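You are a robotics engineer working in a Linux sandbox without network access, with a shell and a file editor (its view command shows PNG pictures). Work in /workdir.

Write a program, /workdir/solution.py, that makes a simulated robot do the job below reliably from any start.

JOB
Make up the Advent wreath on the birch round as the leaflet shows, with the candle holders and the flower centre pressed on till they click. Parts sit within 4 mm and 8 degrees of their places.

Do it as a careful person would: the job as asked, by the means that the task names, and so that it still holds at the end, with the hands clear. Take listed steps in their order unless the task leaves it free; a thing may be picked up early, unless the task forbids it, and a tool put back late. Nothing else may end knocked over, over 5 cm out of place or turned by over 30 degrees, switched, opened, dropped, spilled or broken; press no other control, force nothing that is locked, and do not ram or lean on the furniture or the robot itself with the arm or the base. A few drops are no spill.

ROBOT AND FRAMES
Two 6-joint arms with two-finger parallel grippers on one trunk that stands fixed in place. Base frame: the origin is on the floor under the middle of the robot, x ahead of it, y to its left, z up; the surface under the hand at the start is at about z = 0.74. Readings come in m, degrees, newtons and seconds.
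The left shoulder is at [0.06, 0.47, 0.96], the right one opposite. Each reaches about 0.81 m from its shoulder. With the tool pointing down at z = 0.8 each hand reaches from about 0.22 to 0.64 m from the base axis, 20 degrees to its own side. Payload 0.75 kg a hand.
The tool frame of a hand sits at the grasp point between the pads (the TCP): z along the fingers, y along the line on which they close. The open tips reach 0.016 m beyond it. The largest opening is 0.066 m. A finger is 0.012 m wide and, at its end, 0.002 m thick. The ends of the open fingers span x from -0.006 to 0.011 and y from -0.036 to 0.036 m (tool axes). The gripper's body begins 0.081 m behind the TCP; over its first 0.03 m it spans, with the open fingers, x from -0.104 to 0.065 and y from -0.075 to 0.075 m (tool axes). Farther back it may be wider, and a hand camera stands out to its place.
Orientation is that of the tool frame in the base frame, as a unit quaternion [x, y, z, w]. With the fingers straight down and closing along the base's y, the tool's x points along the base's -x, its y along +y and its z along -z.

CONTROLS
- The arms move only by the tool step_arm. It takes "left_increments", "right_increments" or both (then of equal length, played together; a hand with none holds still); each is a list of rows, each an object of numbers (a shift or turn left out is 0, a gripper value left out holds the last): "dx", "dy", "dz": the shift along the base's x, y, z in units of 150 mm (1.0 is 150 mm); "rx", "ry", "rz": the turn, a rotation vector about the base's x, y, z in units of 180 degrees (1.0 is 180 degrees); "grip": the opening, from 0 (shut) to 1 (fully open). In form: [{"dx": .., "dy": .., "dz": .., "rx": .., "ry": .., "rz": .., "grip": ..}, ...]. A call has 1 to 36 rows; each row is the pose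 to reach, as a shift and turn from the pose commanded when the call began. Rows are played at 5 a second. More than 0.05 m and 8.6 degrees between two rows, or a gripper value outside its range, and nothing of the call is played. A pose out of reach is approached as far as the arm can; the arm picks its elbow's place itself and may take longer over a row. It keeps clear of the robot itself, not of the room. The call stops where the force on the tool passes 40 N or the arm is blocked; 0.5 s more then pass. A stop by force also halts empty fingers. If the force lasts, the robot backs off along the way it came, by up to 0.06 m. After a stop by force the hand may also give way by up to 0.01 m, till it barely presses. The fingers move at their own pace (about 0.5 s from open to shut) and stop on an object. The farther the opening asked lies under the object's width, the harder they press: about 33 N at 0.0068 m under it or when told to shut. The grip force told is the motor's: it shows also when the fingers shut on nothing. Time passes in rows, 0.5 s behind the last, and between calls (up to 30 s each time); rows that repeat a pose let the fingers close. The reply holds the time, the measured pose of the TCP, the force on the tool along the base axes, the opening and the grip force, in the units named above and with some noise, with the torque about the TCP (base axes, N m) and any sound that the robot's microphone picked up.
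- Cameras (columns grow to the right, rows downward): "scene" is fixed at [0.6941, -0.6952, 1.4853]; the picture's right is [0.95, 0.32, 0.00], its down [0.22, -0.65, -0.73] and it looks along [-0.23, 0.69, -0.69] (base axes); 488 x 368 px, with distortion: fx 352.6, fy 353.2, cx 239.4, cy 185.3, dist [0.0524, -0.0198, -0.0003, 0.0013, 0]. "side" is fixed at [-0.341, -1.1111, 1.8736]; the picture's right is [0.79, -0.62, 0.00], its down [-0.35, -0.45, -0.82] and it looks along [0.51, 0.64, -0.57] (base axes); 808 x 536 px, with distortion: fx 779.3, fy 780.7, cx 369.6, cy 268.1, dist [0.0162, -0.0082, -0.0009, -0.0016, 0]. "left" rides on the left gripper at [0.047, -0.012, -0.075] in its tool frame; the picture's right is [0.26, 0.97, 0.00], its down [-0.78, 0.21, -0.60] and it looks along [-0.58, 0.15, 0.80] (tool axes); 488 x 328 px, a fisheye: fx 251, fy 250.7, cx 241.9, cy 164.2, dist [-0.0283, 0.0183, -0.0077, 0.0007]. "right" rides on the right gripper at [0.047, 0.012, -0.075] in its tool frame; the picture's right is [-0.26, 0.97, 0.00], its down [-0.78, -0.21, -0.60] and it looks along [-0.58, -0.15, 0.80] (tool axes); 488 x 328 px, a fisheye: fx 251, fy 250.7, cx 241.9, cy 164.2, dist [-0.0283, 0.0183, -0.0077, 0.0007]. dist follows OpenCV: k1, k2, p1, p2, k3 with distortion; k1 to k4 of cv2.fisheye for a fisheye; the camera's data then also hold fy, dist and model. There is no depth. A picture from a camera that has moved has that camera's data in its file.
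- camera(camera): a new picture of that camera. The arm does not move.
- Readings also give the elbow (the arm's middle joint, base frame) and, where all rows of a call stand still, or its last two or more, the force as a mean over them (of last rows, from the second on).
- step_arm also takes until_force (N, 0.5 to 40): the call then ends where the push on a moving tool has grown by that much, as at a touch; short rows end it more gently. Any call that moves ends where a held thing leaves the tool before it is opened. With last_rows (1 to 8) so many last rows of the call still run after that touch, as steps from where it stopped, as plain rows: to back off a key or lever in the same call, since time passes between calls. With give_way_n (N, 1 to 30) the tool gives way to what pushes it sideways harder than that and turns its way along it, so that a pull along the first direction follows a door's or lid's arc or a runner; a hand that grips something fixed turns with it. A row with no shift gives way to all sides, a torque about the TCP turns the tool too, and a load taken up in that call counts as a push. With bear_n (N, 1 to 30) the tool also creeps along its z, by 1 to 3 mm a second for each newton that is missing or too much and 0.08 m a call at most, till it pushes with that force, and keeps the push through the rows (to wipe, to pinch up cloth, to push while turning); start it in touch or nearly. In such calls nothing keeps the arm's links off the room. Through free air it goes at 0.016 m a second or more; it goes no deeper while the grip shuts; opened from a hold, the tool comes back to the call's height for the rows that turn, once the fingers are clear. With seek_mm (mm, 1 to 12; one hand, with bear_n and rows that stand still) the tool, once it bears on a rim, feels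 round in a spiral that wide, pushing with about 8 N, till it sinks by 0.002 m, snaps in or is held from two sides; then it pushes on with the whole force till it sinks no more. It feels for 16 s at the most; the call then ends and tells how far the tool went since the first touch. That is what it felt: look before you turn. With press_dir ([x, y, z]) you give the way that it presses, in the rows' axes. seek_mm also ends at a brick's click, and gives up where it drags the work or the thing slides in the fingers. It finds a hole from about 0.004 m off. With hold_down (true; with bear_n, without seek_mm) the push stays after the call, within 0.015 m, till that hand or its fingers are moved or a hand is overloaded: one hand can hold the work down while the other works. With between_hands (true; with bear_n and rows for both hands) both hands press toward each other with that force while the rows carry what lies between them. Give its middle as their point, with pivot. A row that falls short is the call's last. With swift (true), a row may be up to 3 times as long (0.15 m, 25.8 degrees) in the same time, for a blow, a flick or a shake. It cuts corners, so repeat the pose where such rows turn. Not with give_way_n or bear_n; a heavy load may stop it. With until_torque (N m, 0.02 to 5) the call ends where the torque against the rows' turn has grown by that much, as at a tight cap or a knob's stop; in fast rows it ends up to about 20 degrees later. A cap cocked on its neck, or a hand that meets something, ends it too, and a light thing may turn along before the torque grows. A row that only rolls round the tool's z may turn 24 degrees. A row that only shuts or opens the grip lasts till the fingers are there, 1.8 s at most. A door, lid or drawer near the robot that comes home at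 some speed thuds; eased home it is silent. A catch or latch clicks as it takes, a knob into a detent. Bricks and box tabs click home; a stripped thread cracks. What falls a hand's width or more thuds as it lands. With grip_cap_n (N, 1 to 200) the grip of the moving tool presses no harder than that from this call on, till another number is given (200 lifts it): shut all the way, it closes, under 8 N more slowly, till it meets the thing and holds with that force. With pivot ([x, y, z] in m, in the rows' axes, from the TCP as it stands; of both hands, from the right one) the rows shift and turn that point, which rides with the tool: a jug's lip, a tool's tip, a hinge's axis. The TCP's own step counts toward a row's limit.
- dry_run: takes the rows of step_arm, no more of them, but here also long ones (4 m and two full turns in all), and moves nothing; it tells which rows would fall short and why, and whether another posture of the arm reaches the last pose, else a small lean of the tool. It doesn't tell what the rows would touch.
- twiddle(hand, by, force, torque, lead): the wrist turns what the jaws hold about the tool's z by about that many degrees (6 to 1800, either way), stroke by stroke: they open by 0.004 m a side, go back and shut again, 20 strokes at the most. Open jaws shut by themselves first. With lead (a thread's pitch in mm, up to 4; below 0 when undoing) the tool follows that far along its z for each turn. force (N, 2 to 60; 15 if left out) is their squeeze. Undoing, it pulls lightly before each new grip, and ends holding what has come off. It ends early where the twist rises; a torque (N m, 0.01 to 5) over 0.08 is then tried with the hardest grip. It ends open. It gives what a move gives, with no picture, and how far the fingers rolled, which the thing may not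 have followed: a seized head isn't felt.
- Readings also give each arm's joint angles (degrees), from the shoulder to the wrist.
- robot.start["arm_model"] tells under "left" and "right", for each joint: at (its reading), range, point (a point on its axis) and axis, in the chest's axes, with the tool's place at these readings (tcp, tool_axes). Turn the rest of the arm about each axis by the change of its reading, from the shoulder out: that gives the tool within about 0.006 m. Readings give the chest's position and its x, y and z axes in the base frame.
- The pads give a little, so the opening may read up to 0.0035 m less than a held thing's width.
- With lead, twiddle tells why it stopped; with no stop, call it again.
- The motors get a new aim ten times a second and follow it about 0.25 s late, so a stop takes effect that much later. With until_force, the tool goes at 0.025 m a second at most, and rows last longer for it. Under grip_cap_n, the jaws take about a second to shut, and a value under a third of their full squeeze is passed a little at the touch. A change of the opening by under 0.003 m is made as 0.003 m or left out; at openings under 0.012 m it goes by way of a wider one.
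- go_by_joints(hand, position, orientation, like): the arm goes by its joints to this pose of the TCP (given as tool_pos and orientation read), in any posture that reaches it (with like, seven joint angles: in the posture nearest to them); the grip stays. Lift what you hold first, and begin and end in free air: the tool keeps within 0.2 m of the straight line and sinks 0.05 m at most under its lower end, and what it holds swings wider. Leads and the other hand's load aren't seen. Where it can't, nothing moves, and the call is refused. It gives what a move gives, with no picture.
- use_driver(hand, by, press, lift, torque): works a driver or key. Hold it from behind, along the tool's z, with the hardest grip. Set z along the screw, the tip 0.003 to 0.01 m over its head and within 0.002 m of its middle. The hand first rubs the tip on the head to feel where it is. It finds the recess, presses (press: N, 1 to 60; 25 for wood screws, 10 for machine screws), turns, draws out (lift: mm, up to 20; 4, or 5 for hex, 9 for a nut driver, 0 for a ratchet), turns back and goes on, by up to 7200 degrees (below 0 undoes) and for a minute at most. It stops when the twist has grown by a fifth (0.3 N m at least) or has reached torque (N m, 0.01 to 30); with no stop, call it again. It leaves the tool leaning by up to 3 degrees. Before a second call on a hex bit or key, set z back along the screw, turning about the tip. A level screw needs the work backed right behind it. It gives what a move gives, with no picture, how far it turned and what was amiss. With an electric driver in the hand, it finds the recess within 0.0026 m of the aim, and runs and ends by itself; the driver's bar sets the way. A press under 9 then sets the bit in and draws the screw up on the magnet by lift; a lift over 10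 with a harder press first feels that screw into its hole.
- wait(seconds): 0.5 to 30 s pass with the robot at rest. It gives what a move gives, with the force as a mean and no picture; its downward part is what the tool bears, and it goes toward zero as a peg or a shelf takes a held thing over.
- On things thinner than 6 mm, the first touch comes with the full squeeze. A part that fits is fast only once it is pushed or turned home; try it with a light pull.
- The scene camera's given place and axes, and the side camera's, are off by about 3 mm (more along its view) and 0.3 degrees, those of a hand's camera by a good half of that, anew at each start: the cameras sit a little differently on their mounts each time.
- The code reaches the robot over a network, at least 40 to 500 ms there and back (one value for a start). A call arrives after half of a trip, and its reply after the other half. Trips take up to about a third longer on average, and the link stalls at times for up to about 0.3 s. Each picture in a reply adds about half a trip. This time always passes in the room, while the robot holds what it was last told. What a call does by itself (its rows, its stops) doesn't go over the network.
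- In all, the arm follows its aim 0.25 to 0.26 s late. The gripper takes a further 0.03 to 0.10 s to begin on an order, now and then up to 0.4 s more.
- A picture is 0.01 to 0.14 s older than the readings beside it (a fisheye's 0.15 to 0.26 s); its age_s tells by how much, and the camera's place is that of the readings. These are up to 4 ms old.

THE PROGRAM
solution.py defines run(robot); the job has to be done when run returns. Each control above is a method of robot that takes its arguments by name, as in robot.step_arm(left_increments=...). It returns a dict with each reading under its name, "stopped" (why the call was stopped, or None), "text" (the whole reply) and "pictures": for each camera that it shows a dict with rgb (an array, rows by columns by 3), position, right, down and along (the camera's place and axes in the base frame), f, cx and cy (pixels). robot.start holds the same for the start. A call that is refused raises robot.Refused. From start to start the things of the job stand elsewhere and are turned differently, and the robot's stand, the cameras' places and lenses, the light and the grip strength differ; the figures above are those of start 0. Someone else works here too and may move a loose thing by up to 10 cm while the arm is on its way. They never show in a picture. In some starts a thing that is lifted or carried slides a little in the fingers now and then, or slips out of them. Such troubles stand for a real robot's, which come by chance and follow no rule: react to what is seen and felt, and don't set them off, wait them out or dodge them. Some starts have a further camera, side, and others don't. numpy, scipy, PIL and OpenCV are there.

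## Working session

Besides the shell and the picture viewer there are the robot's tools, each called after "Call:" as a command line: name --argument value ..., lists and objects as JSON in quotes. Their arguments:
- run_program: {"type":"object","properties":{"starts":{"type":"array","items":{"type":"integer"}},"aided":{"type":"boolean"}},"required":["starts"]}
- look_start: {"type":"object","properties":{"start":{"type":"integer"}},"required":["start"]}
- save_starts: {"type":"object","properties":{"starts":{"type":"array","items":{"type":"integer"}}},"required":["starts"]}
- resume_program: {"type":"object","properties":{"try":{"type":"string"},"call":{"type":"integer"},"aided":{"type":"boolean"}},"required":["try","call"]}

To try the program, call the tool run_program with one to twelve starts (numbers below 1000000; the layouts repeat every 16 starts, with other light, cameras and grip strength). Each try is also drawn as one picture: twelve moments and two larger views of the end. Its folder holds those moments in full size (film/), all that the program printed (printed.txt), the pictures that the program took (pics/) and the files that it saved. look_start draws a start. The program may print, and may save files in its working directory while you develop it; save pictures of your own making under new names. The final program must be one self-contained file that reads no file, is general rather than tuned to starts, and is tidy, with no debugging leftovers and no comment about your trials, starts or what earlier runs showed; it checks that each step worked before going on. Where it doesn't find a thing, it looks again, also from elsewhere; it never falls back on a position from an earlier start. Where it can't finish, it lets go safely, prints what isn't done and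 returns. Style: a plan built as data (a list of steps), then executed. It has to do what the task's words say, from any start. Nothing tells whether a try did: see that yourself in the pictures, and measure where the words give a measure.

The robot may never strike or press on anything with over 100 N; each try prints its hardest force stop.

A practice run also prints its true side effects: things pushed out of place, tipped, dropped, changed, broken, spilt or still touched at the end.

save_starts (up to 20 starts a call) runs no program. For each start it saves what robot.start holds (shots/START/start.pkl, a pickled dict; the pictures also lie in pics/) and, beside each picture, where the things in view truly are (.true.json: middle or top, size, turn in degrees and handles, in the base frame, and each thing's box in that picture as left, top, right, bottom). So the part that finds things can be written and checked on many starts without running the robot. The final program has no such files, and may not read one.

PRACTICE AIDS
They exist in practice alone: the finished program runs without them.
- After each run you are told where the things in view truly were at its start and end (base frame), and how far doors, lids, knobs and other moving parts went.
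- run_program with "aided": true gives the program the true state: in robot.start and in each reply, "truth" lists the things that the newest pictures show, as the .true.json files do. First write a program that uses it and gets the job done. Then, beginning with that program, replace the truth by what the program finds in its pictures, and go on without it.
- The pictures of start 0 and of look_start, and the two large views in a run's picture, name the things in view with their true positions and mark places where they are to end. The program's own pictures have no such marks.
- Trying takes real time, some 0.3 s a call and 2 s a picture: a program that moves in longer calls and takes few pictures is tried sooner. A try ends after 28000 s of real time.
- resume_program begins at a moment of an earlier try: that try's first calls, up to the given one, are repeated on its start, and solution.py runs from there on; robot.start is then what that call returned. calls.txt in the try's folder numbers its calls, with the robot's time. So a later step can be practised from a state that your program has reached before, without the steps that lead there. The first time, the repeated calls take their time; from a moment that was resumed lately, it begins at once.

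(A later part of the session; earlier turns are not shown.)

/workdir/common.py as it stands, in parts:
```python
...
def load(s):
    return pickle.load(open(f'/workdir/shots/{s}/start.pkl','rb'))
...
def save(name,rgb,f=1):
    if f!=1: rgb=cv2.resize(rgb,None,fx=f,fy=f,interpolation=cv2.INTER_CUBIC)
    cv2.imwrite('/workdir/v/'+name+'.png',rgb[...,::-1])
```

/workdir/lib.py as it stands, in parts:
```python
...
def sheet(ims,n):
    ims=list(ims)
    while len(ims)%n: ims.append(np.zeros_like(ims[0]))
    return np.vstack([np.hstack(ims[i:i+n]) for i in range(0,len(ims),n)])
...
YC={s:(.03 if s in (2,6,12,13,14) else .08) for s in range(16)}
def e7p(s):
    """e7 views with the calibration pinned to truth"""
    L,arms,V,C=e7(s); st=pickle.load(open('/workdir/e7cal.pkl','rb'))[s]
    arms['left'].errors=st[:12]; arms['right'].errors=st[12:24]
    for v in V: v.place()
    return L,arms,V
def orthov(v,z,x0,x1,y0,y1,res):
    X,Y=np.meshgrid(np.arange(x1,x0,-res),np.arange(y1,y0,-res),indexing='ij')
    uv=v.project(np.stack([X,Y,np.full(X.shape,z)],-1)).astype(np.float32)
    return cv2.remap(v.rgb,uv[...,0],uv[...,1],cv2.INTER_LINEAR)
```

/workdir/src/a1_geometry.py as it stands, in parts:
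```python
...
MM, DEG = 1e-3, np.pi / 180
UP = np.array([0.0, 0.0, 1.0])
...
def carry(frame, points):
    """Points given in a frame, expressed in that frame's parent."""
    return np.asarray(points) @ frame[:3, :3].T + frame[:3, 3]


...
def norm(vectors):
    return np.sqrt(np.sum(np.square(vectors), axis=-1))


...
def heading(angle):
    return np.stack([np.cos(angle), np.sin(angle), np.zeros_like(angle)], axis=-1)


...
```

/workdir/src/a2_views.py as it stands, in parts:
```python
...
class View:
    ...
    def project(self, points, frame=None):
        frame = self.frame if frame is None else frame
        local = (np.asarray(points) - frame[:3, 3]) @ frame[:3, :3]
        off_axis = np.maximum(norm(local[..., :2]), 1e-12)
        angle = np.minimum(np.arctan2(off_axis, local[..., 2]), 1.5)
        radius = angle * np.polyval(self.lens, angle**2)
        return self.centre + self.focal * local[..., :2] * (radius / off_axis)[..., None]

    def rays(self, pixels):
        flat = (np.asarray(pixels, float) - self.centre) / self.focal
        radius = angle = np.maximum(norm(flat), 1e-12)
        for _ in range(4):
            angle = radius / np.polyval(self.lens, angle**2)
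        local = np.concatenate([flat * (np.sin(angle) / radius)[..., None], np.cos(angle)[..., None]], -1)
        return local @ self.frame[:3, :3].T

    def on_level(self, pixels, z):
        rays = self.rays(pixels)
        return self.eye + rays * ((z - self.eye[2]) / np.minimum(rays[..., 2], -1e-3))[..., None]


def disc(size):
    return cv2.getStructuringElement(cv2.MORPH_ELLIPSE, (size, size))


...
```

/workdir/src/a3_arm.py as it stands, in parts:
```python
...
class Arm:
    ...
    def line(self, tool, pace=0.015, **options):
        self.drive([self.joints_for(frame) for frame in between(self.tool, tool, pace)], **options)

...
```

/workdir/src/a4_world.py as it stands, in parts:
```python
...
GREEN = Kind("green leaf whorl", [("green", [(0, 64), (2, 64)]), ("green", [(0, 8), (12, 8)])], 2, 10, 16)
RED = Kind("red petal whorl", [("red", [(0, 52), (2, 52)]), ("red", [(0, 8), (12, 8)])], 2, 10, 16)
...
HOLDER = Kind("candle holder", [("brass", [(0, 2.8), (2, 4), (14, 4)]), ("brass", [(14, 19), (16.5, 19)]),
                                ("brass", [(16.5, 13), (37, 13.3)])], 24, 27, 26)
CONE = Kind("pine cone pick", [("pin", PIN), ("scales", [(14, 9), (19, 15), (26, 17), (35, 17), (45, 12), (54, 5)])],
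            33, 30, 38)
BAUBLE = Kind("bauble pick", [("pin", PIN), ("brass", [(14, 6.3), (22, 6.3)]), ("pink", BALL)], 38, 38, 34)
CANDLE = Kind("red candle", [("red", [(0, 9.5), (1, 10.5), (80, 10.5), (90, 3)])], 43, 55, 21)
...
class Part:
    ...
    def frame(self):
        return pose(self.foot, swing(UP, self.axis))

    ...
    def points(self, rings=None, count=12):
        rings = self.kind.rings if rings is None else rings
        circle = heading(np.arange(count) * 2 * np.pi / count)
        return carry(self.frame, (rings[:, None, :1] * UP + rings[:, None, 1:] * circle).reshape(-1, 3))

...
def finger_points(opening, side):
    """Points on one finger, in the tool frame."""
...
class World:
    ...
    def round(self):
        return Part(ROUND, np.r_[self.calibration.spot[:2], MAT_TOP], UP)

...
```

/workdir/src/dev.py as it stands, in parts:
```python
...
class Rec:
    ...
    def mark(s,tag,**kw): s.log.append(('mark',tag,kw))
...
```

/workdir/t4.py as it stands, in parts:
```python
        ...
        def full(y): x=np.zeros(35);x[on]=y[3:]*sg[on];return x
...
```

View /workdir/v/box.png

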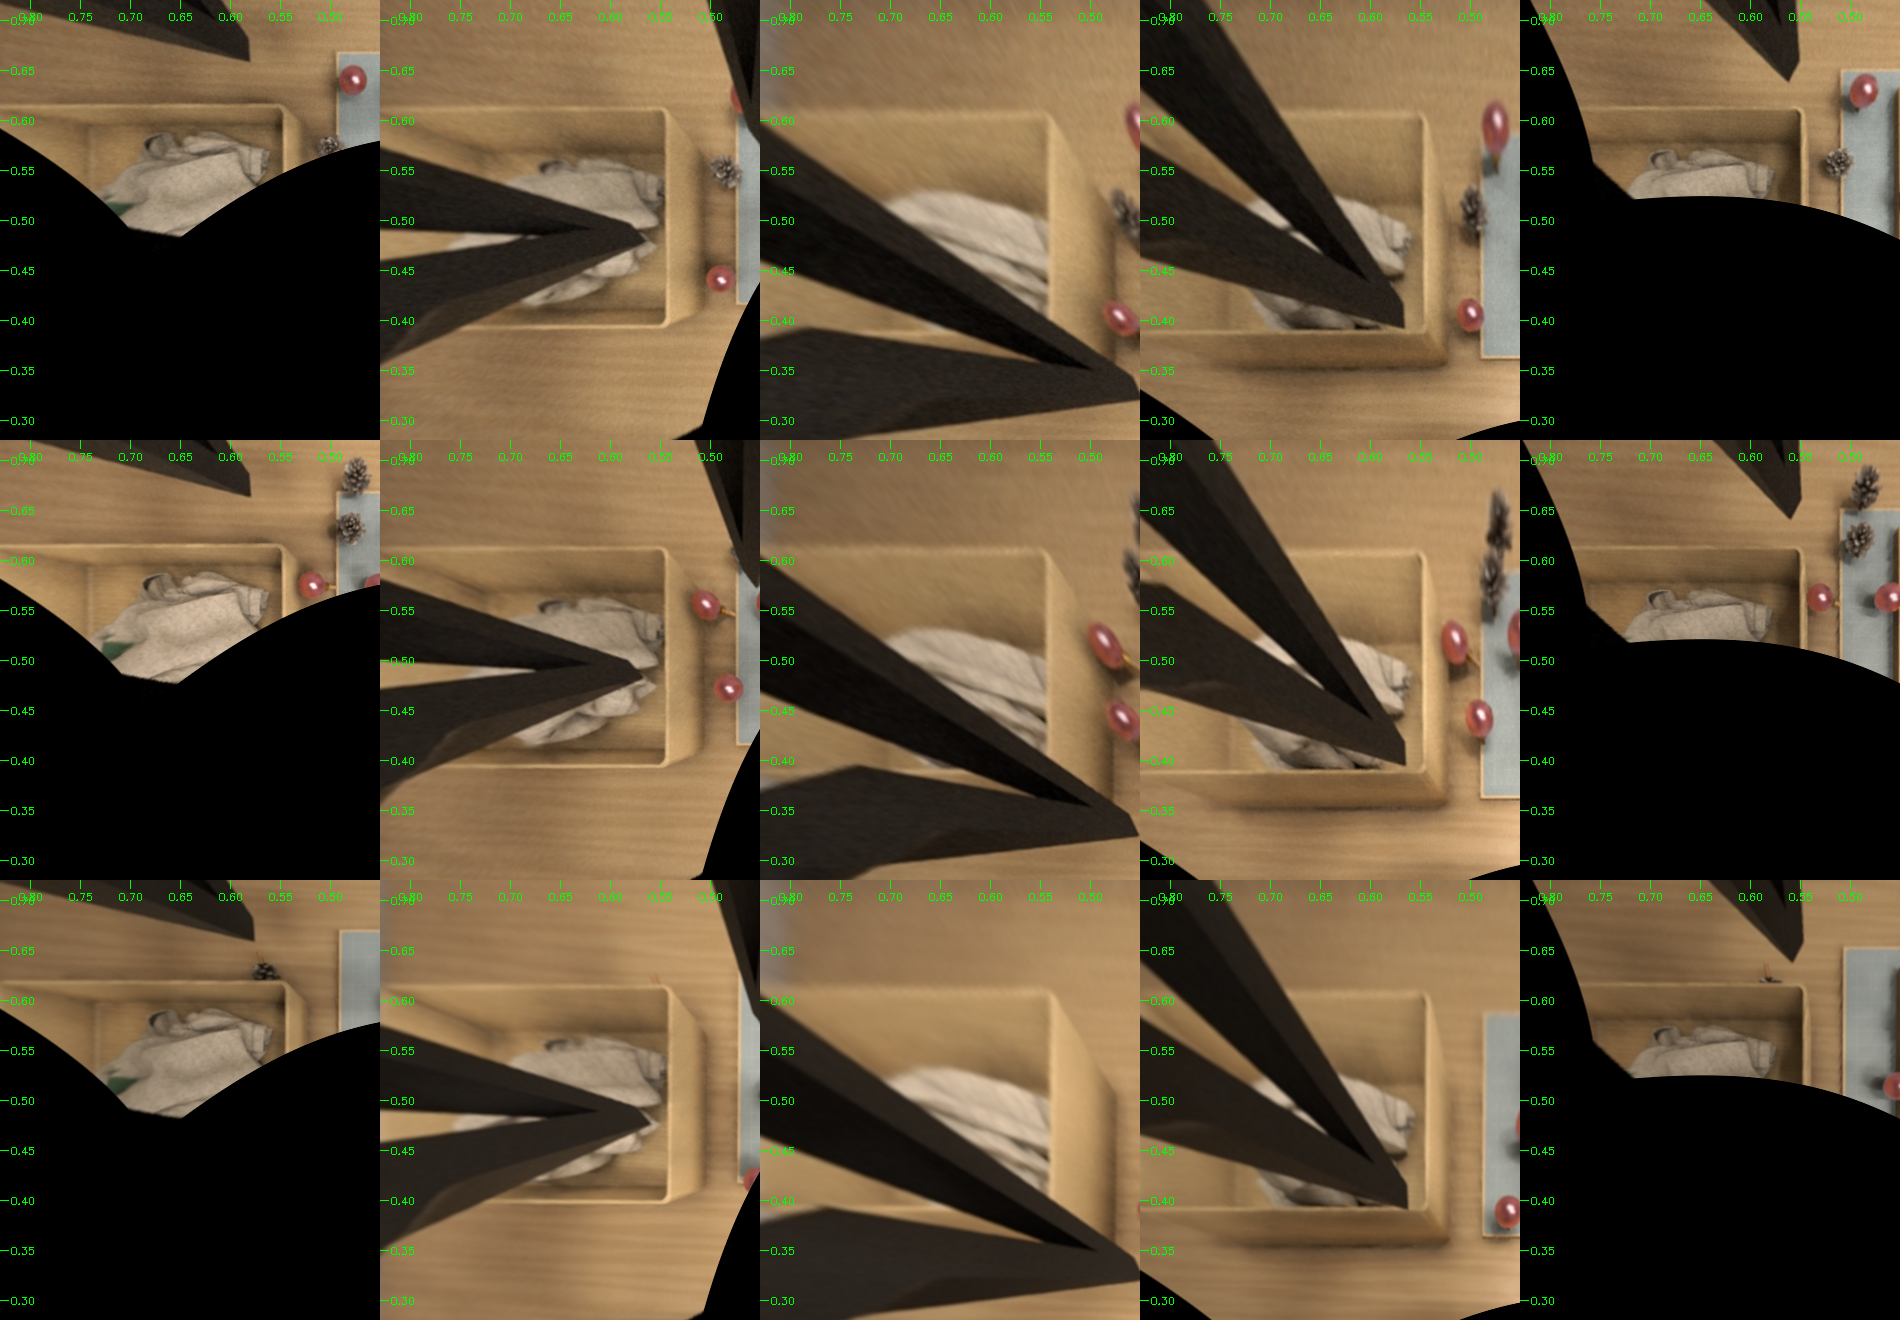

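```bash
cd /workdir && cat > t26.py <<'E'
from lib import *
ims=[]
for s in range(16):
    L,arms,V=e7p(s); S=[v for v in V if v.mark and v.mark[0]=='survey' and v.arm.side=='left']; yc=YC[s]
    for k in (2,7):
        im=orthov(S[k],.818,.33,.68,yc+.40,yc+.62,.001)
        for x in np.arange(.35,.68,.05): cv2.line(im,(0,round((.68-x)*1000)),(8,round((.68-x)*1000)),(0,255,0)); cv2.putText(im,'%.2f'%x,(10,round((.68-x)*1000)+4),0,.35,(0,255,0))
        cv2.rectangle(im,(-5,round((.68-.613)*1000)),(round((.62-.465)*1000),round((.68-.397)*1000)),(0,0,255),1); cv2.putText(im,str(s),(100,15),0,.5,(255,255,255))
        ims.append(im)
save('box',sheet(ims,8))
E
python t26.py
```

```text
(no output)
```

View /workdir/v/box.png

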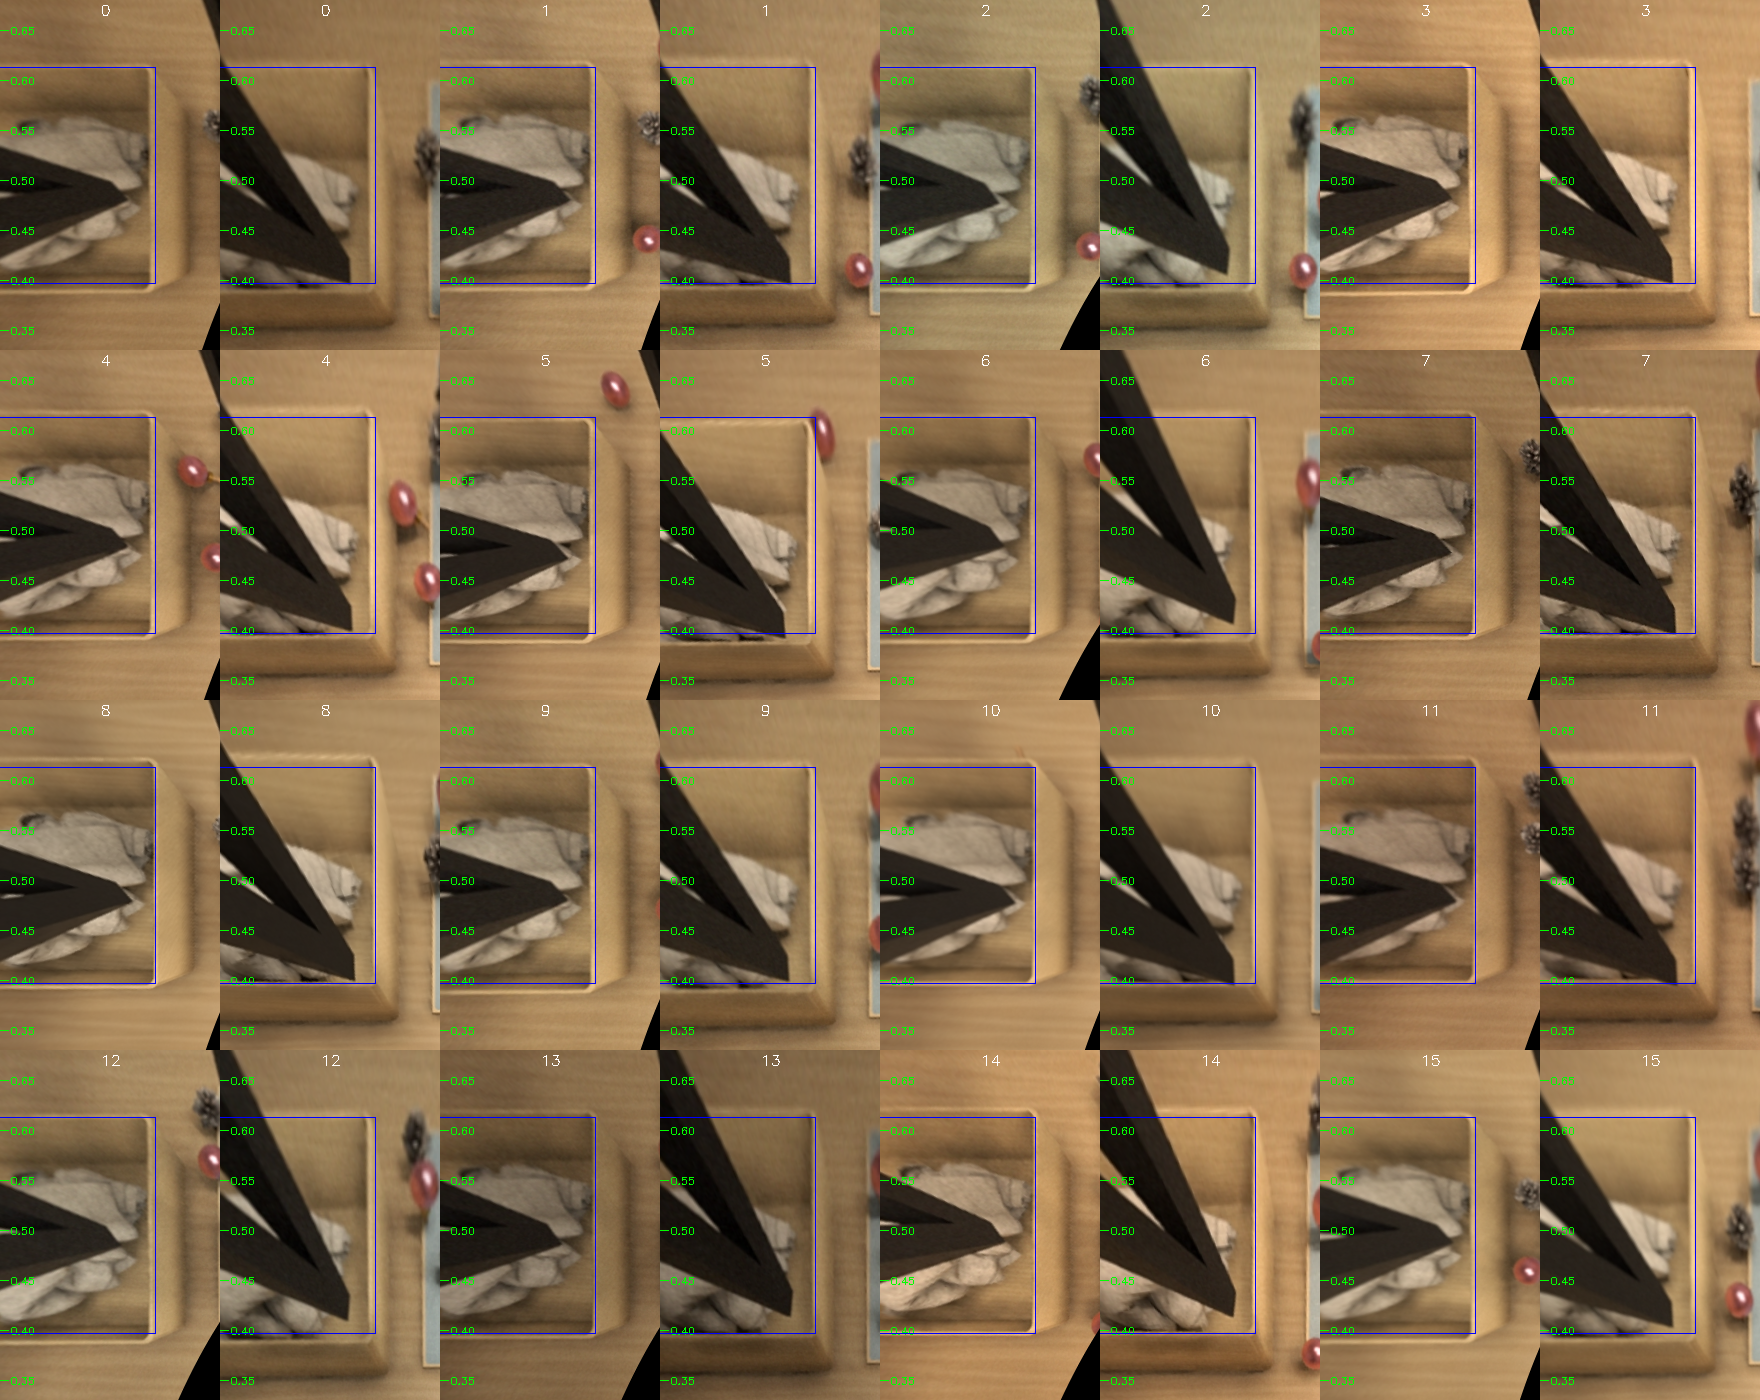

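```bash
cd /workdir
cat > t27.py <<'E'
from lib import *
rng=np.random.default_rng(0)
def lc(rgb):
    l=np.log(rgb.astype(np.float32)+6); return np.stack([l[...,0]-l[...,1],l[...,2]-l[...,1],l[...,1]],-1)
P={}
for s in range(16):
    L,arms,V=e7p(s); yc=YC[s]
    ref={}
    for h in arms:
        c=[]
        for v in V:
            if v.arm.side==h and v.mark is None:
                pts=np.array([.56,yc,.748])+.15*heading(np.arange(0,360,10)*DEG); uv=v.project(pts).round().astype(int)
                ok=(uv[:,0]>40)&(uv[:,0]<450)&(uv[:,1]>0)&(uv[:,1]<328); x=lc(v.rgb[uv[ok,1],uv[ok,0]]); c.append(x[(x[:,2]>4.4)&(x[:,1]>-.2)])
        ref[h]=np.median(np.vstack(c),0)
    print(s,ref['left'],ref['right'])
    for v in V:
        if not v.mark or v.mark[0]!='close': continue
        t=v.mark[1]['t']; p=np.array(t['centre'])
        if not any(u['name']==t['name'] and norm(np.array(u['centre'])-p)<.003 for u in v.truth): continue
        X=lc(cv2.GaussianBlur(v.rgb,(0,0),.8))-ref[v.arm.side]
        if t['tilt']==0 and p[1]<yc+.38:
            k=[k for k in (GREEN,RED,HOLDER,CONE,BAUBLE,CANDLE) if k.name==t['name']][0]; part=Part(k,p-UP*t['size'][2]/2,UP)
            col,rings=k.pieces[-1]; rings=rings*[1,.75] if k not in(GREEN,RED) else np.array([[.001,.028]])
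            if k is CONE: rings=rings[1:-1]
            if k is BAUBLE: rings=rings[3:-3]
            if k is CANDLE: rings=np.array([[.03,.007],[.07,.007]])
            m=np.zeros(X.shape[:2],np.uint8); cv2.fillConvexPoly(m,cv2.convexHull(v.project(part.points(rings)).astype(np.int32)),1)
            x=X[m>0]
            if len(x): P.setdefault(k.name,[]).append(x[rng.integers(len(x),size=300)])
            cv2.fillConvexPoly(m,cv2.convexHull(v.project(part.points()).astype(np.int32)),1)
        m=np.zeros(X.shape[:2],np.uint8)
        for u in v.truth:
            c=np.array(u['centre']); r=max(u['size'])*.62/norm(c-v.eye)*270; cv2.circle(m,tuple(v.project(c).astype(int).tolist()),int(r),1,-1)
        m[:, :50]=1; m[:,-50:]=1; m[150:]=1
        x=X[m==0]; P.setdefault('bg',[]).append(x[rng.integers(len(x),size=600)])
ims=[]
for ax in ((0,1),(0,2)):
  for k,x in P.items():
    x=np.vstack(x); R=[(-1,2.2),(-1.8,.5),(-3,1)]
    H=np.histogram2d(x[:,ax[1]],x[:,ax[0]],bins=(230,270),range=(R[ax[1]],R[ax[0]]))[0][::-1]
    im=cv2.applyColorMap((np.log1p(H)/np.log1p(H.max())*255).astype(np.uint8),cv2.COLORMAP_INFERNO)[...,::-1].copy()
    for a in np.arange(-1,2.2,.5): c=int((a+1)/3.2*270); im[:,c]=np.maximum(im[:,c],60); cv2.putText(im,str(a),(c,228),0,.3,(255,255,255))
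    lo,hi=R[ax[1]]
    for a in np.arange(-3,1,.5):
        c=int((hi-a)/(hi-lo)*230)
        if 0<=c<230: im[c]=np.maximum(im[c],60); cv2.putText(im,str(a),(0,c),0,.3,(255,255,255))
    cv2.putText(im,k,(60,14),0,.45,(0,255,0)); ims.append(im)
save('hist',sheet(ims,7))
E
python t27.py
```

```text
0 [-0.01 -0.07  5.04] [-0.05 -0.05  5.12]
1 [-0.02 -0.04  5.09] [-0.01 -0.07  5.2 ]
2 [-0.08 -0.03  5.15] [ 0.03 -0.08  5.01]
3 [ 0.01 -0.08  5.32] [-0.02 -0.05  5.12]
4 [ 0.   -0.05  5.18] [ 0.   -0.06  5.1 ]
5 [-0.01 -0.04  5.13] [ 0.01 -0.09  5.11]
6 [-0.01 -0.06  5.16] [ 0.02 -0.07  5.16]
7 [ 0.01 -0.07  5.1 ] [ 0.   -0.04  5.05]
8 [-0.03 -0.04  5.16] [-0.07 -0.02  5.24]
9 [-0.03 -0.05  5.11] [-0.02 -0.05  5.18]
10 [-0.01 -0.05  5.11] [-0.01 -0.05  5.2 ]
11 [ 0.03 -0.07  5.11] [-0.02 -0.04  5.15]
12 [-0.04 -0.04  5.07] [ 0.08 -0.09  5.03]
13 [-0.02 -0.05  4.98] [-0.03 -0.05  5.09]
14 [ 0.02 -0.08  5.15] [ 0.   -0.07  5.28]
15 [-0.02 -0.05  5.21] [-0.03 -0.05  5.33]
```

View /workdir/v/hist.png

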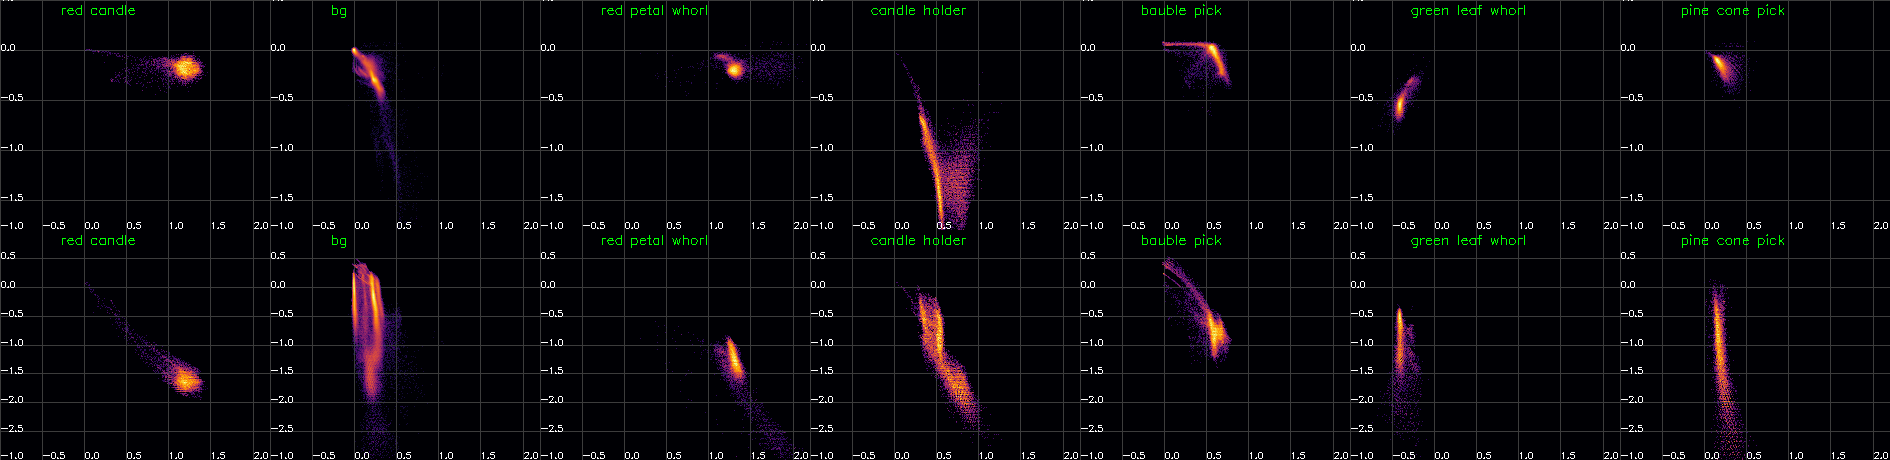

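```bash
cd /workdir && cat >> lib.py <<'E'
def whiteof(V,arms,yc):
    for h,a in arms.items():
        c=[]
        for v in V:
            if v.arm.side==h and v.mark is None:
                uv=v.project(np.array([.56,yc,.748])+.15*heading(np.arange(0,360,10)*DEG)).round().astype(int)
                ok=(uv[:,0]>40)&(uv[:,0]<450)&(uv[:,1]>0)&(uv[:,1]<328); x=np.log(v.rgb[uv[ok,1],uv[ok,0]]+6.); c.append(x[(x[:,1]>4.4)&(x[:,2]-x[:,1]>-.2)])
        a.white=np.median(np.vstack(c),0).astype(np.float32)
def e7w(s):
    L,arms,V=e7p(s); whiteof(V,arms,YC[s]); return L,arms,V
E
cat > t28.py <<'E'
from lib import *
def blur(x,s): return cv2.GaussianBlur(x,(0,0),s)
def maps(v):
    l=np.log(blur(v.rgb.astype(np.float32),.7)+6)-v.arm.white; a,b,g=l[...,0]-l[...,1],l[...,2]-l[...,1],l[...,1]
    y=np.log(np.exp(l).mean(-1)+.1); gx,gy=cv2.Sobel(y,cv2.CV_32F,1,0,scale=1/8),cv2.Sobel(y,cv2.CV_32F,0,1,scale=1/8)
    xx,yy,xy=blur(gx*gx,2.2),blur(gy*gy,2.2),blur(gx*gy,2.2)
    T=np.sqrt(np.maximum((xx+yy)/2-np.hypot((xx-yy)/2,xy),0))
    bl=np.zeros(a.shape,np.uint8)
    for sd in (-1,1):
        P=finger_points(v.width,sd); cv2.fillConvexPoly(bl,cv2.convexHull(v.project(carry(v.tool,P)).astype(np.int32)),1)
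    return a,b,g,T,bl
ims=[]
for s,ks in ((1,(4,7,20)),(13,(5,14,18)),(3,(5,7,21))):
    L,arms,V=e7w(s); S=[v for v in V if v.mark and v.arm.side=='left' and v.mark[0]!='leaflet']
    for k in ks[:2] if s==3 else ks[1:]:
        v=S[k]; a,b,g,T,bl=maps(v)
        im=v.rgb.copy(); c,_=cv2.findContours(bl,cv2.RETR_LIST,cv2.CHAIN_APPROX_NONE); cv2.drawContours(im,c,-1,(0,255,0))
        cl=np.stack([np.minimum((a-.42+.0*b)/.1,(b+.45)/.1),np.minimum((-b-.62)/.15,a/.1),np.minimum(np.minimum((-.35-g)/.3,(a-.04)/.04),(b+.32)/.1)],-1)
        ims+=[im[::-1,::-1],(np.clip(cl*.5+.5,0,1)*255).astype(np.uint8)[::-1,::-1],cv2.applyColorMap(np.clip(T/.08*255,0,255).astype(np.uint8),cv2.COLORMAP_INFERNO)[::-1,::-1,::-1]]
save('maps',sheet(ims,3))
E
python t28.py
```

```text
(no output)
```

View /workdir/v/maps.png

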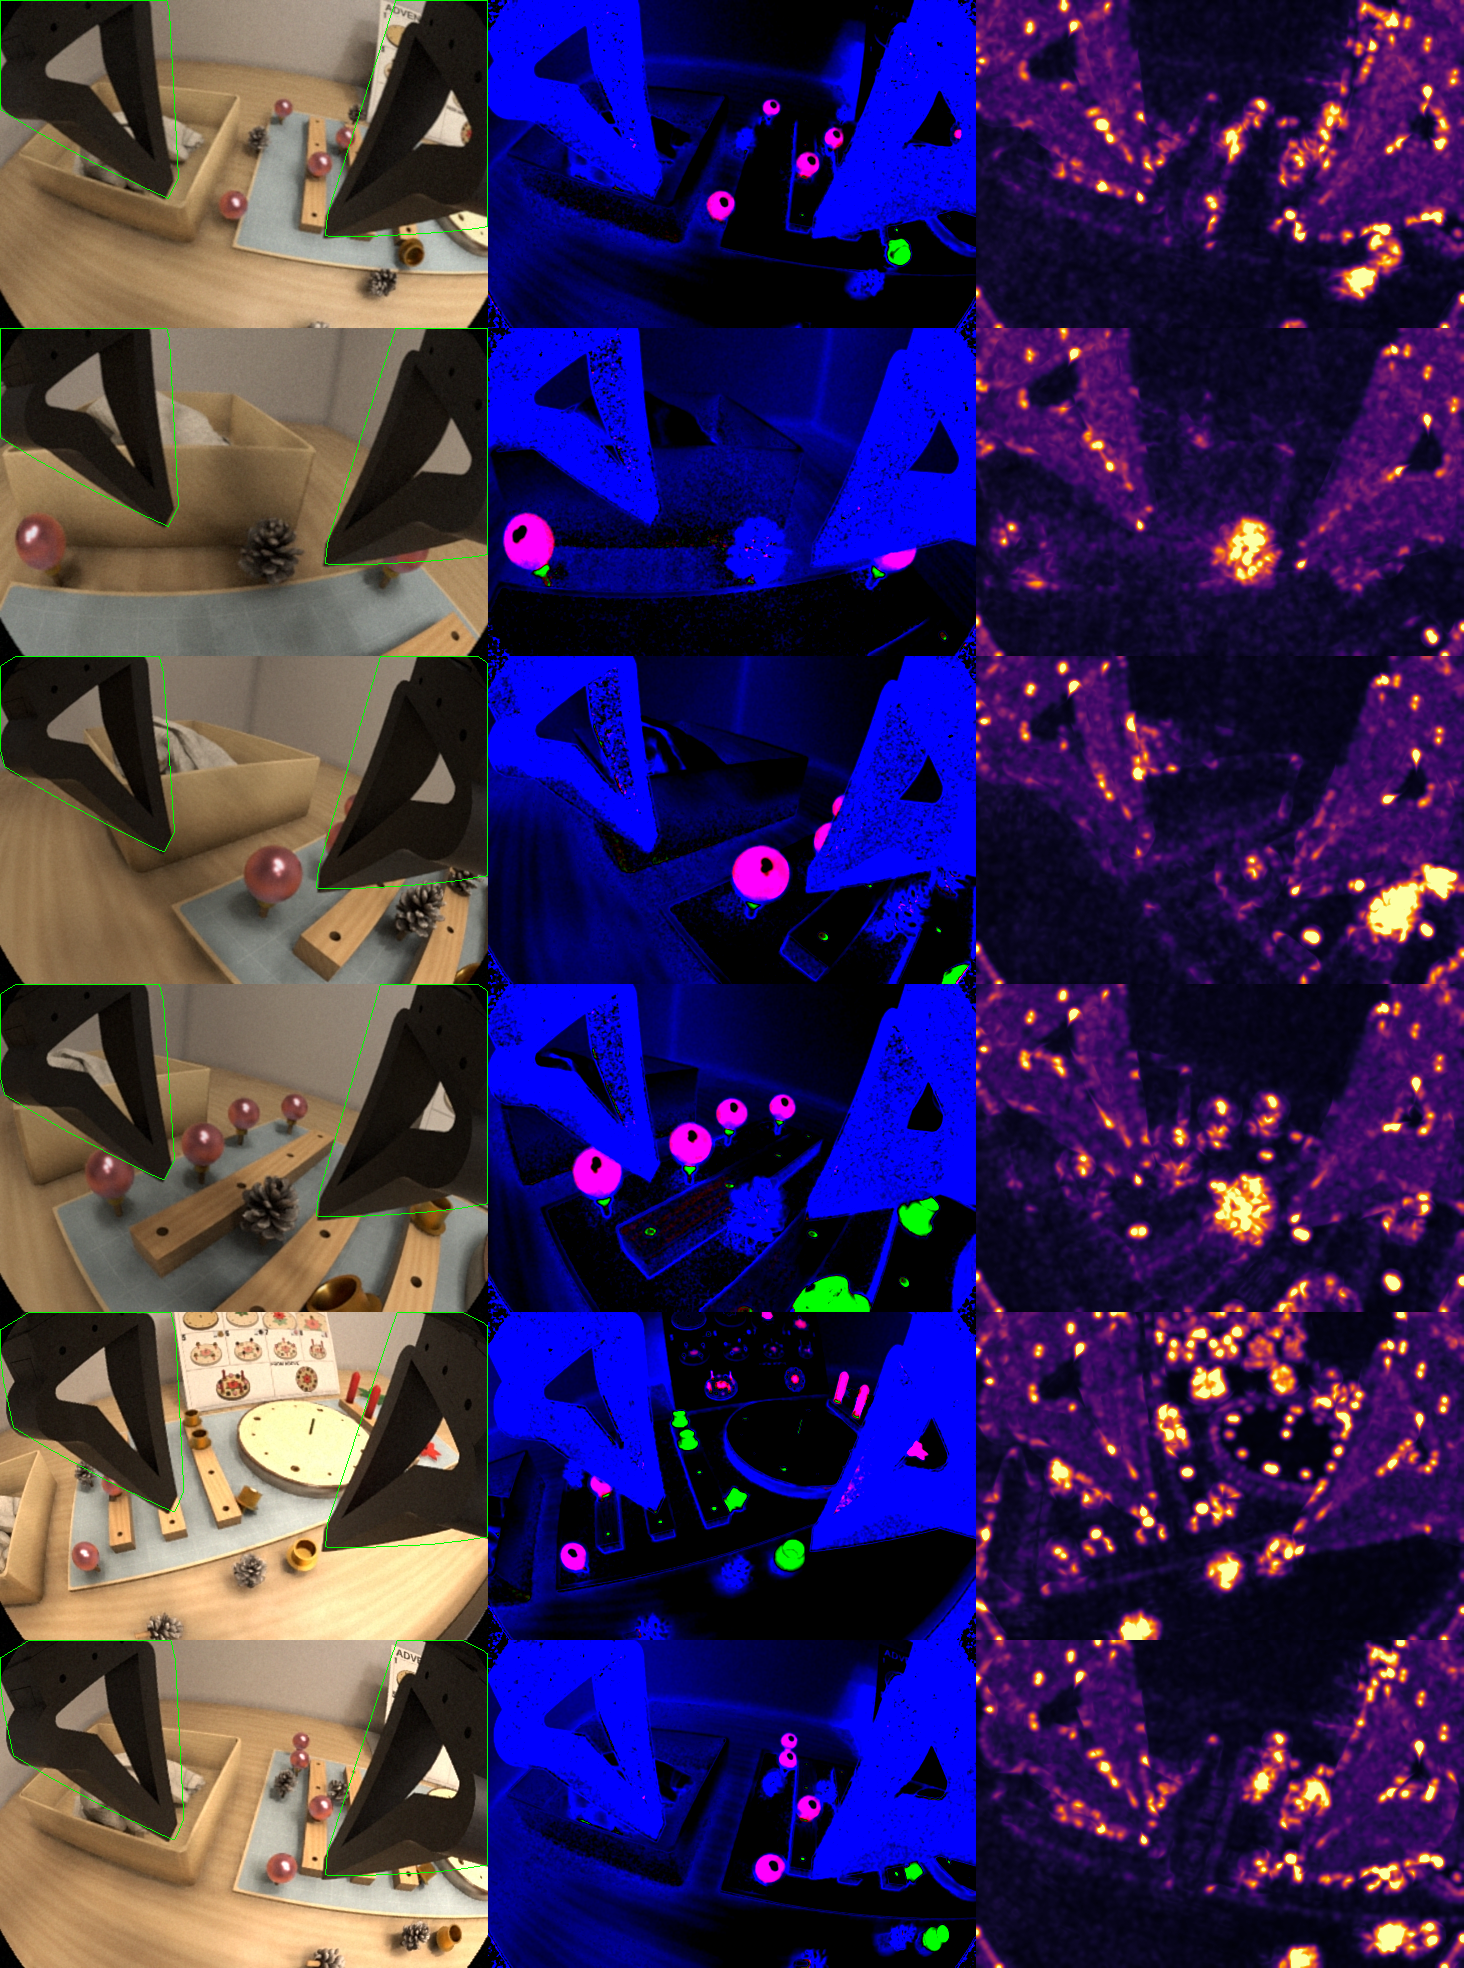

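```bash
cd /workdir && cat > t29.py <<'E'
from lib import *
rng=np.random.default_rng(0)
def blur(x,s): return cv2.GaussianBlur(x,(0,0),s)
def med(x,k,sc): return cv2.medianBlur(np.clip(x/sc*255,0,255).astype(np.uint8),k).astype(np.float32)*sc/255
def feats(v):
    l=np.log(blur(v.rgb.astype(np.float32),.7)+6)-v.arm.white; a,b,g=l[...,0]-l[...,1],l[...,2]-l[...,1],l[...,1]
    y=np.log(np.exp(g)+.1); gx,gy=cv2.Sobel(y,cv2.CV_32F,1,0,scale=1/8),cv2.Sobel(y,cv2.CV_32F,0,1,scale=1/8)
    xx,yy,xy=blur(gx*gx,2.2),blur(gy*gy,2.2),blur(gx*gy,2.2)
    T=np.sqrt(np.maximum((xx+yy)/2-np.hypot((xx-yy)/2,xy),0))
    D=np.abs(blur(y,.8)-blur(y,2.))
    cl=blur(cv2.morphologyEx(y,cv2.MORPH_CLOSE,disc(7))-cv2.morphologyEx(y,cv2.MORPH_OPEN,disc(7)),1.)
    F=dict(a=blur(a,1.5),b=blur(b,1.5),g=blur(g,1.5),g4=blur(g,4),T=np.log(T+.005),Tm=np.log(med(T,13,.2)+.005),Dm=np.log(med(D,11,.3)+.005),cl=np.log(cl+.02),clm=np.log(med(cl,13,2)+.02),a4=blur(a,4),b4=blur(b,4))
    bl=np.zeros(a.shape,np.uint8)
    for sd in (-1,1): cv2.fillConvexPoly(bl,cv2.convexHull(v.project(carry(v.tool,finger_points(v.width,sd))).astype(np.int32)),1)
    return F,cv2.dilate(bl,disc(9))
if __name__=='__main__':
  X=[];Y=[];G=[]
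  for s in range(16):
    L,arms,V=e7w(s); yc=YC[s]
    for v in V:
        if v.arm.side!='left' or not v.mark or v.mark[0]=='leaflet': continue
        F,bl=feats(v); rays=v.rays(np.stack(np.meshgrid(np.arange(488),np.arange(328)),-1))
        g=v.eye+rays*((.76-v.eye[2])/np.minimum(rays[...,2],-1e-3))[...,None]
        ok=(bl==0)&(g[...,0]>.26)&(g[...,0]<np.where(g[...,1]<yc+.24,.73,.8))&(g[...,1]<yc+.46)&(g[...,1]>-.1)&(norm(rays-v.frame[:3,2])<.9)
        d=np.full(bl.shape,1.);o=np.zeros(bl.shape,bool)
        for t in v.truth:
            c=np.array(t['centre'])-v.eye
            if 'cone' in t['name']:
                if t['tilt']<50: c=c+[0,0,.006*np.cos(t['tilt']*DEG)]
                e=norm(np.cross(rays,c)); 
                if t['tilt']>20: o|=(e>.011)&(e<.026)
                d=np.minimum(d,e)
        A=np.stack(list(F.values()),-1); pos=A[ok&(d<.014)&~o&(F['a']<.4)&(F['b']>-.45)]; neg=ok&(d>.022)&~o
        hard=A[neg&((F['T']>-3.6)|(d<.035))]; neg=A[neg]
        for x,y,n in ((pos,1,250),(neg,0,250),(hard,0,600)):
            if len(x)>20: X.append(x[rng.integers(len(x),size=n)]);Y+=[y]*n;G+=[s]*n
  pickle.dump((np.vstack(X),np.array(Y),np.array(G),list(F)),open('/tmp/cone.pkl','wb'))
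E
python t29.py; cat > t30.py <<'E'
import pickle,numpy as np,sys
X,Y,G,N=pickle.load(open('/tmp/cone.pkl','rb')); rng=np.random.default_rng(0)
def train(cols,H,it=4000):
    x=X[:,[N.index(c) for c in cols]]; m,sd=x.mean(0),x.std(0); x=(x-m)/sd; tr=np.where(G%4!=0)[0]
    P=[rng.normal(size=(len(cols),H))*.5,np.zeros(H),rng.normal(size=H)*.3,np.zeros(1)]; M=[0*p for p in P];S=[0*p for p in P]
    for k in range(it):
        i=tr[rng.integers(len(tr),size=512)]; h=np.maximum(x[i]@P[0]+P[1],0); e=(1/(1+np.exp(-np.clip(h@P[2]+P[3],-30,30)))-Y[i])/512; dh=np.outer(e,P[2])*(h>0)
        for p,g,a,b in zip(P,[x[i].T@dh,dh.sum(0),h.T@e,e.sum()],M,S): a+=.1*(g-a); b+=.01*(g*g-b); p-=.03*(1-k/it)*a/(np.sqrt(b)+1e-6)
    o=np.maximum(x@P[0]+P[1],0)@P[2]+P[3]; te=G%4==0
    print(cols,H,'miss %.3f false %.4f'%((o[te&(Y==1)]<0).mean(),(o[te&(Y==0)]>0).mean())); return P,m,sd
train(N,16)
for c in (['a','b','g','T'],['a','b','g','Tm'],['a','b','g','Dm'],['a','b','g','clm'],['a','b','g4','Tm'],['a4','b4','g4','Tm'],['a','b','Tm'],['a','b','g4','Tm','clm'],['a','b','g4','Tm','Dm','T']): train(c,8)
for n in N: 
    x=X[:,N.index(n)]; print(n,np.percentile(x[Y==1],[1,5,50,95,99]).round(2),np.percentile(x[Y==0],[1,5,50,95,99]).round(2))
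E
python t30.py
```

```text
['a', 'b', 'g', 'g4', 'T', 'Tm', 'Dm', 'cl', 'clm', 'a4', 'b4'] 16 miss 0.049 false 0.0030
['a', 'b', 'g', 'T'] 8 miss 0.098 false 0.0081
['a', 'b', 'g', 'Tm'] 8 miss 0.062 false 0.0049
['a', 'b', 'g', 'Dm'] 8 miss 0.115 false 0.0100
['a', 'b', 'g', 'clm'] 8 miss 0.091 false 0.0066
['a', 'b', 'g4', 'Tm'] 8 miss 0.064 false 0.0046
['a4', 'b4', 'g4', 'Tm'] 8 miss 0.074 false 0.0055
['a', 'b', 'Tm'] 8 miss 0.068 false 0.0055
['a', 'b', 'g4', 'Tm', 'clm'] 8 miss 0.063 false 0.0045
['a', 'b', 'g4', 'Tm', 'Dm', 'T'] 8 miss 0.059 false 0.0044
a [0.08 0.13 0.18 0.29 0.35] [-0.02 -0.01  0.23  0.54  0.66]
b [-0.3  -0.24 -0.14 -0.08 -0.05] [-1.3  -0.8  -0.27  0.01  0.05]
g [-2.52 -2.02 -0.96 -0.33 -0.14] [-1.59 -1.15 -0.3   0.13  0.31]
g4 [-2.07 -1.75 -0.93 -0.4  -0.24] [-1.37 -1.04 -0.33  0.1   0.27]
T [-3.52 -3.16 -2.44 -1.9  -1.72] [-4.98 -4.83 -3.94 -2.53 -2.06]
Tm [-3.5  -3.15 -2.49 -2.05 -1.91] [-5.03 -4.81 -4.   -2.9  -2.58]
Dm [-3.74 -3.4  -2.57 -1.91 -1.75] [-5.09 -4.91 -3.84 -2.58 -2.29]
cl [-3.36 -2.8  -1.29 -0.44 -0.21] [-3.89 -3.81 -3.17 -1.58 -0.98]
clm [-3.13 -2.7  -1.4  -0.67 -0.46] [-3.91 -3.91 -3.33 -2.24 -1.78]
a4 [0.08 0.12 0.19 0.26 0.31] [-0.01 -0.    0.22  0.49  0.59]
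b4 [-0.27 -0.22 -0.15 -0.09 -0.06] [-1.14 -0.74 -0.26  0.    0.04]
```

```bash
cd /workdir && cat > t31.py <<'E'
from lib import *
ims=[]
for s in (0,4,8,9):
    L,arms,V=e7p(s)
    for v in V:
        if v.mark and v.mark[0]=='close' and 'whorl' in v.mark[1]['t']['name']:
            t=v.mark[1]['t']; p=np.array(t['centre'])
            im=orthov(v,.7495,p[0]-.075,p[0]+.075,p[1]-.075,p[1]+.075,.0005)[:300,:300].copy()
            for r in (20,40,50,60): cv2.circle(im,(150,150),2*r,(255,255,255),1)
            cv2.putText(im,f"{s} {t['yaw']} {t['tilt']} {t['size']}",(2,12),0,.4,(0,0,255)); ims.append(im)
A=sheet(ims,6)
ims=[]
for s in range(16):
    L,arms,V=e7w(s); best=None
    for v in V:
        if v.arm.side=='right' and v.mark:
            l=np.log(cv2.GaussianBlur(v.rgb,(0,0),.8)+6.)-v.arm.white; a,b=l[...,0]-l[...,1],l[...,2]-l[...,1]
            m=((b<-.9)&(a>.05)&(a<.6)).astype(np.uint8); n,lab,st,c=cv2.connectedComponentsWithStats(m)
            for k in range(1,n):
                g=v.on_level(c[k],.755)
                if g[1]<YC[s]-.1 and g[0]<.85 and (best is None or st[k,4]>best[0]): best=(st[k,4],v,c[k],g)
    if best: 
        print(s,best[0],best[3]); im=cv2.resize(cv2.getRectSubPix(best[1].rgb,(75,75),tuple(map(float,best[2])))[::-1,::-1],(225,225),interpolation=cv2.INTER_CUBIC); cv2.putText(im,str(s),(2,12),0,.5,(0,0,255)); ims.append(im)
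save('whorl',np.vstack([A,sheet(ims,8)]))
E
python t31.py
```

```text
0 244 [ 0.6  -0.24  0.76]
1 777 [ 0.52 -0.31  0.76]
2 213 [ 0.7  -0.2   0.76]
3 571 [ 0.54 -0.29  0.76]
4 297 [ 0.56 -0.18  0.76]
5 417 [ 0.55 -0.26  0.76]
6 184 [ 0.65 -0.39  0.76]
7 536 [ 0.57 -0.35  0.76]
8 803 [ 0.51 -0.3   0.76]
9 571 [ 0.6  -0.31  0.76]
10 290 [ 0.72 -0.17  0.76]
11 664 [ 0.54 -0.33  0.76]
12 589 [ 0.57 -0.39  0.76]
13 558 [ 0.56 -0.39  0.76]
14 254 [ 0.7  -0.23  0.76]
15 178 [ 0.58 -0.15  0.76]
```

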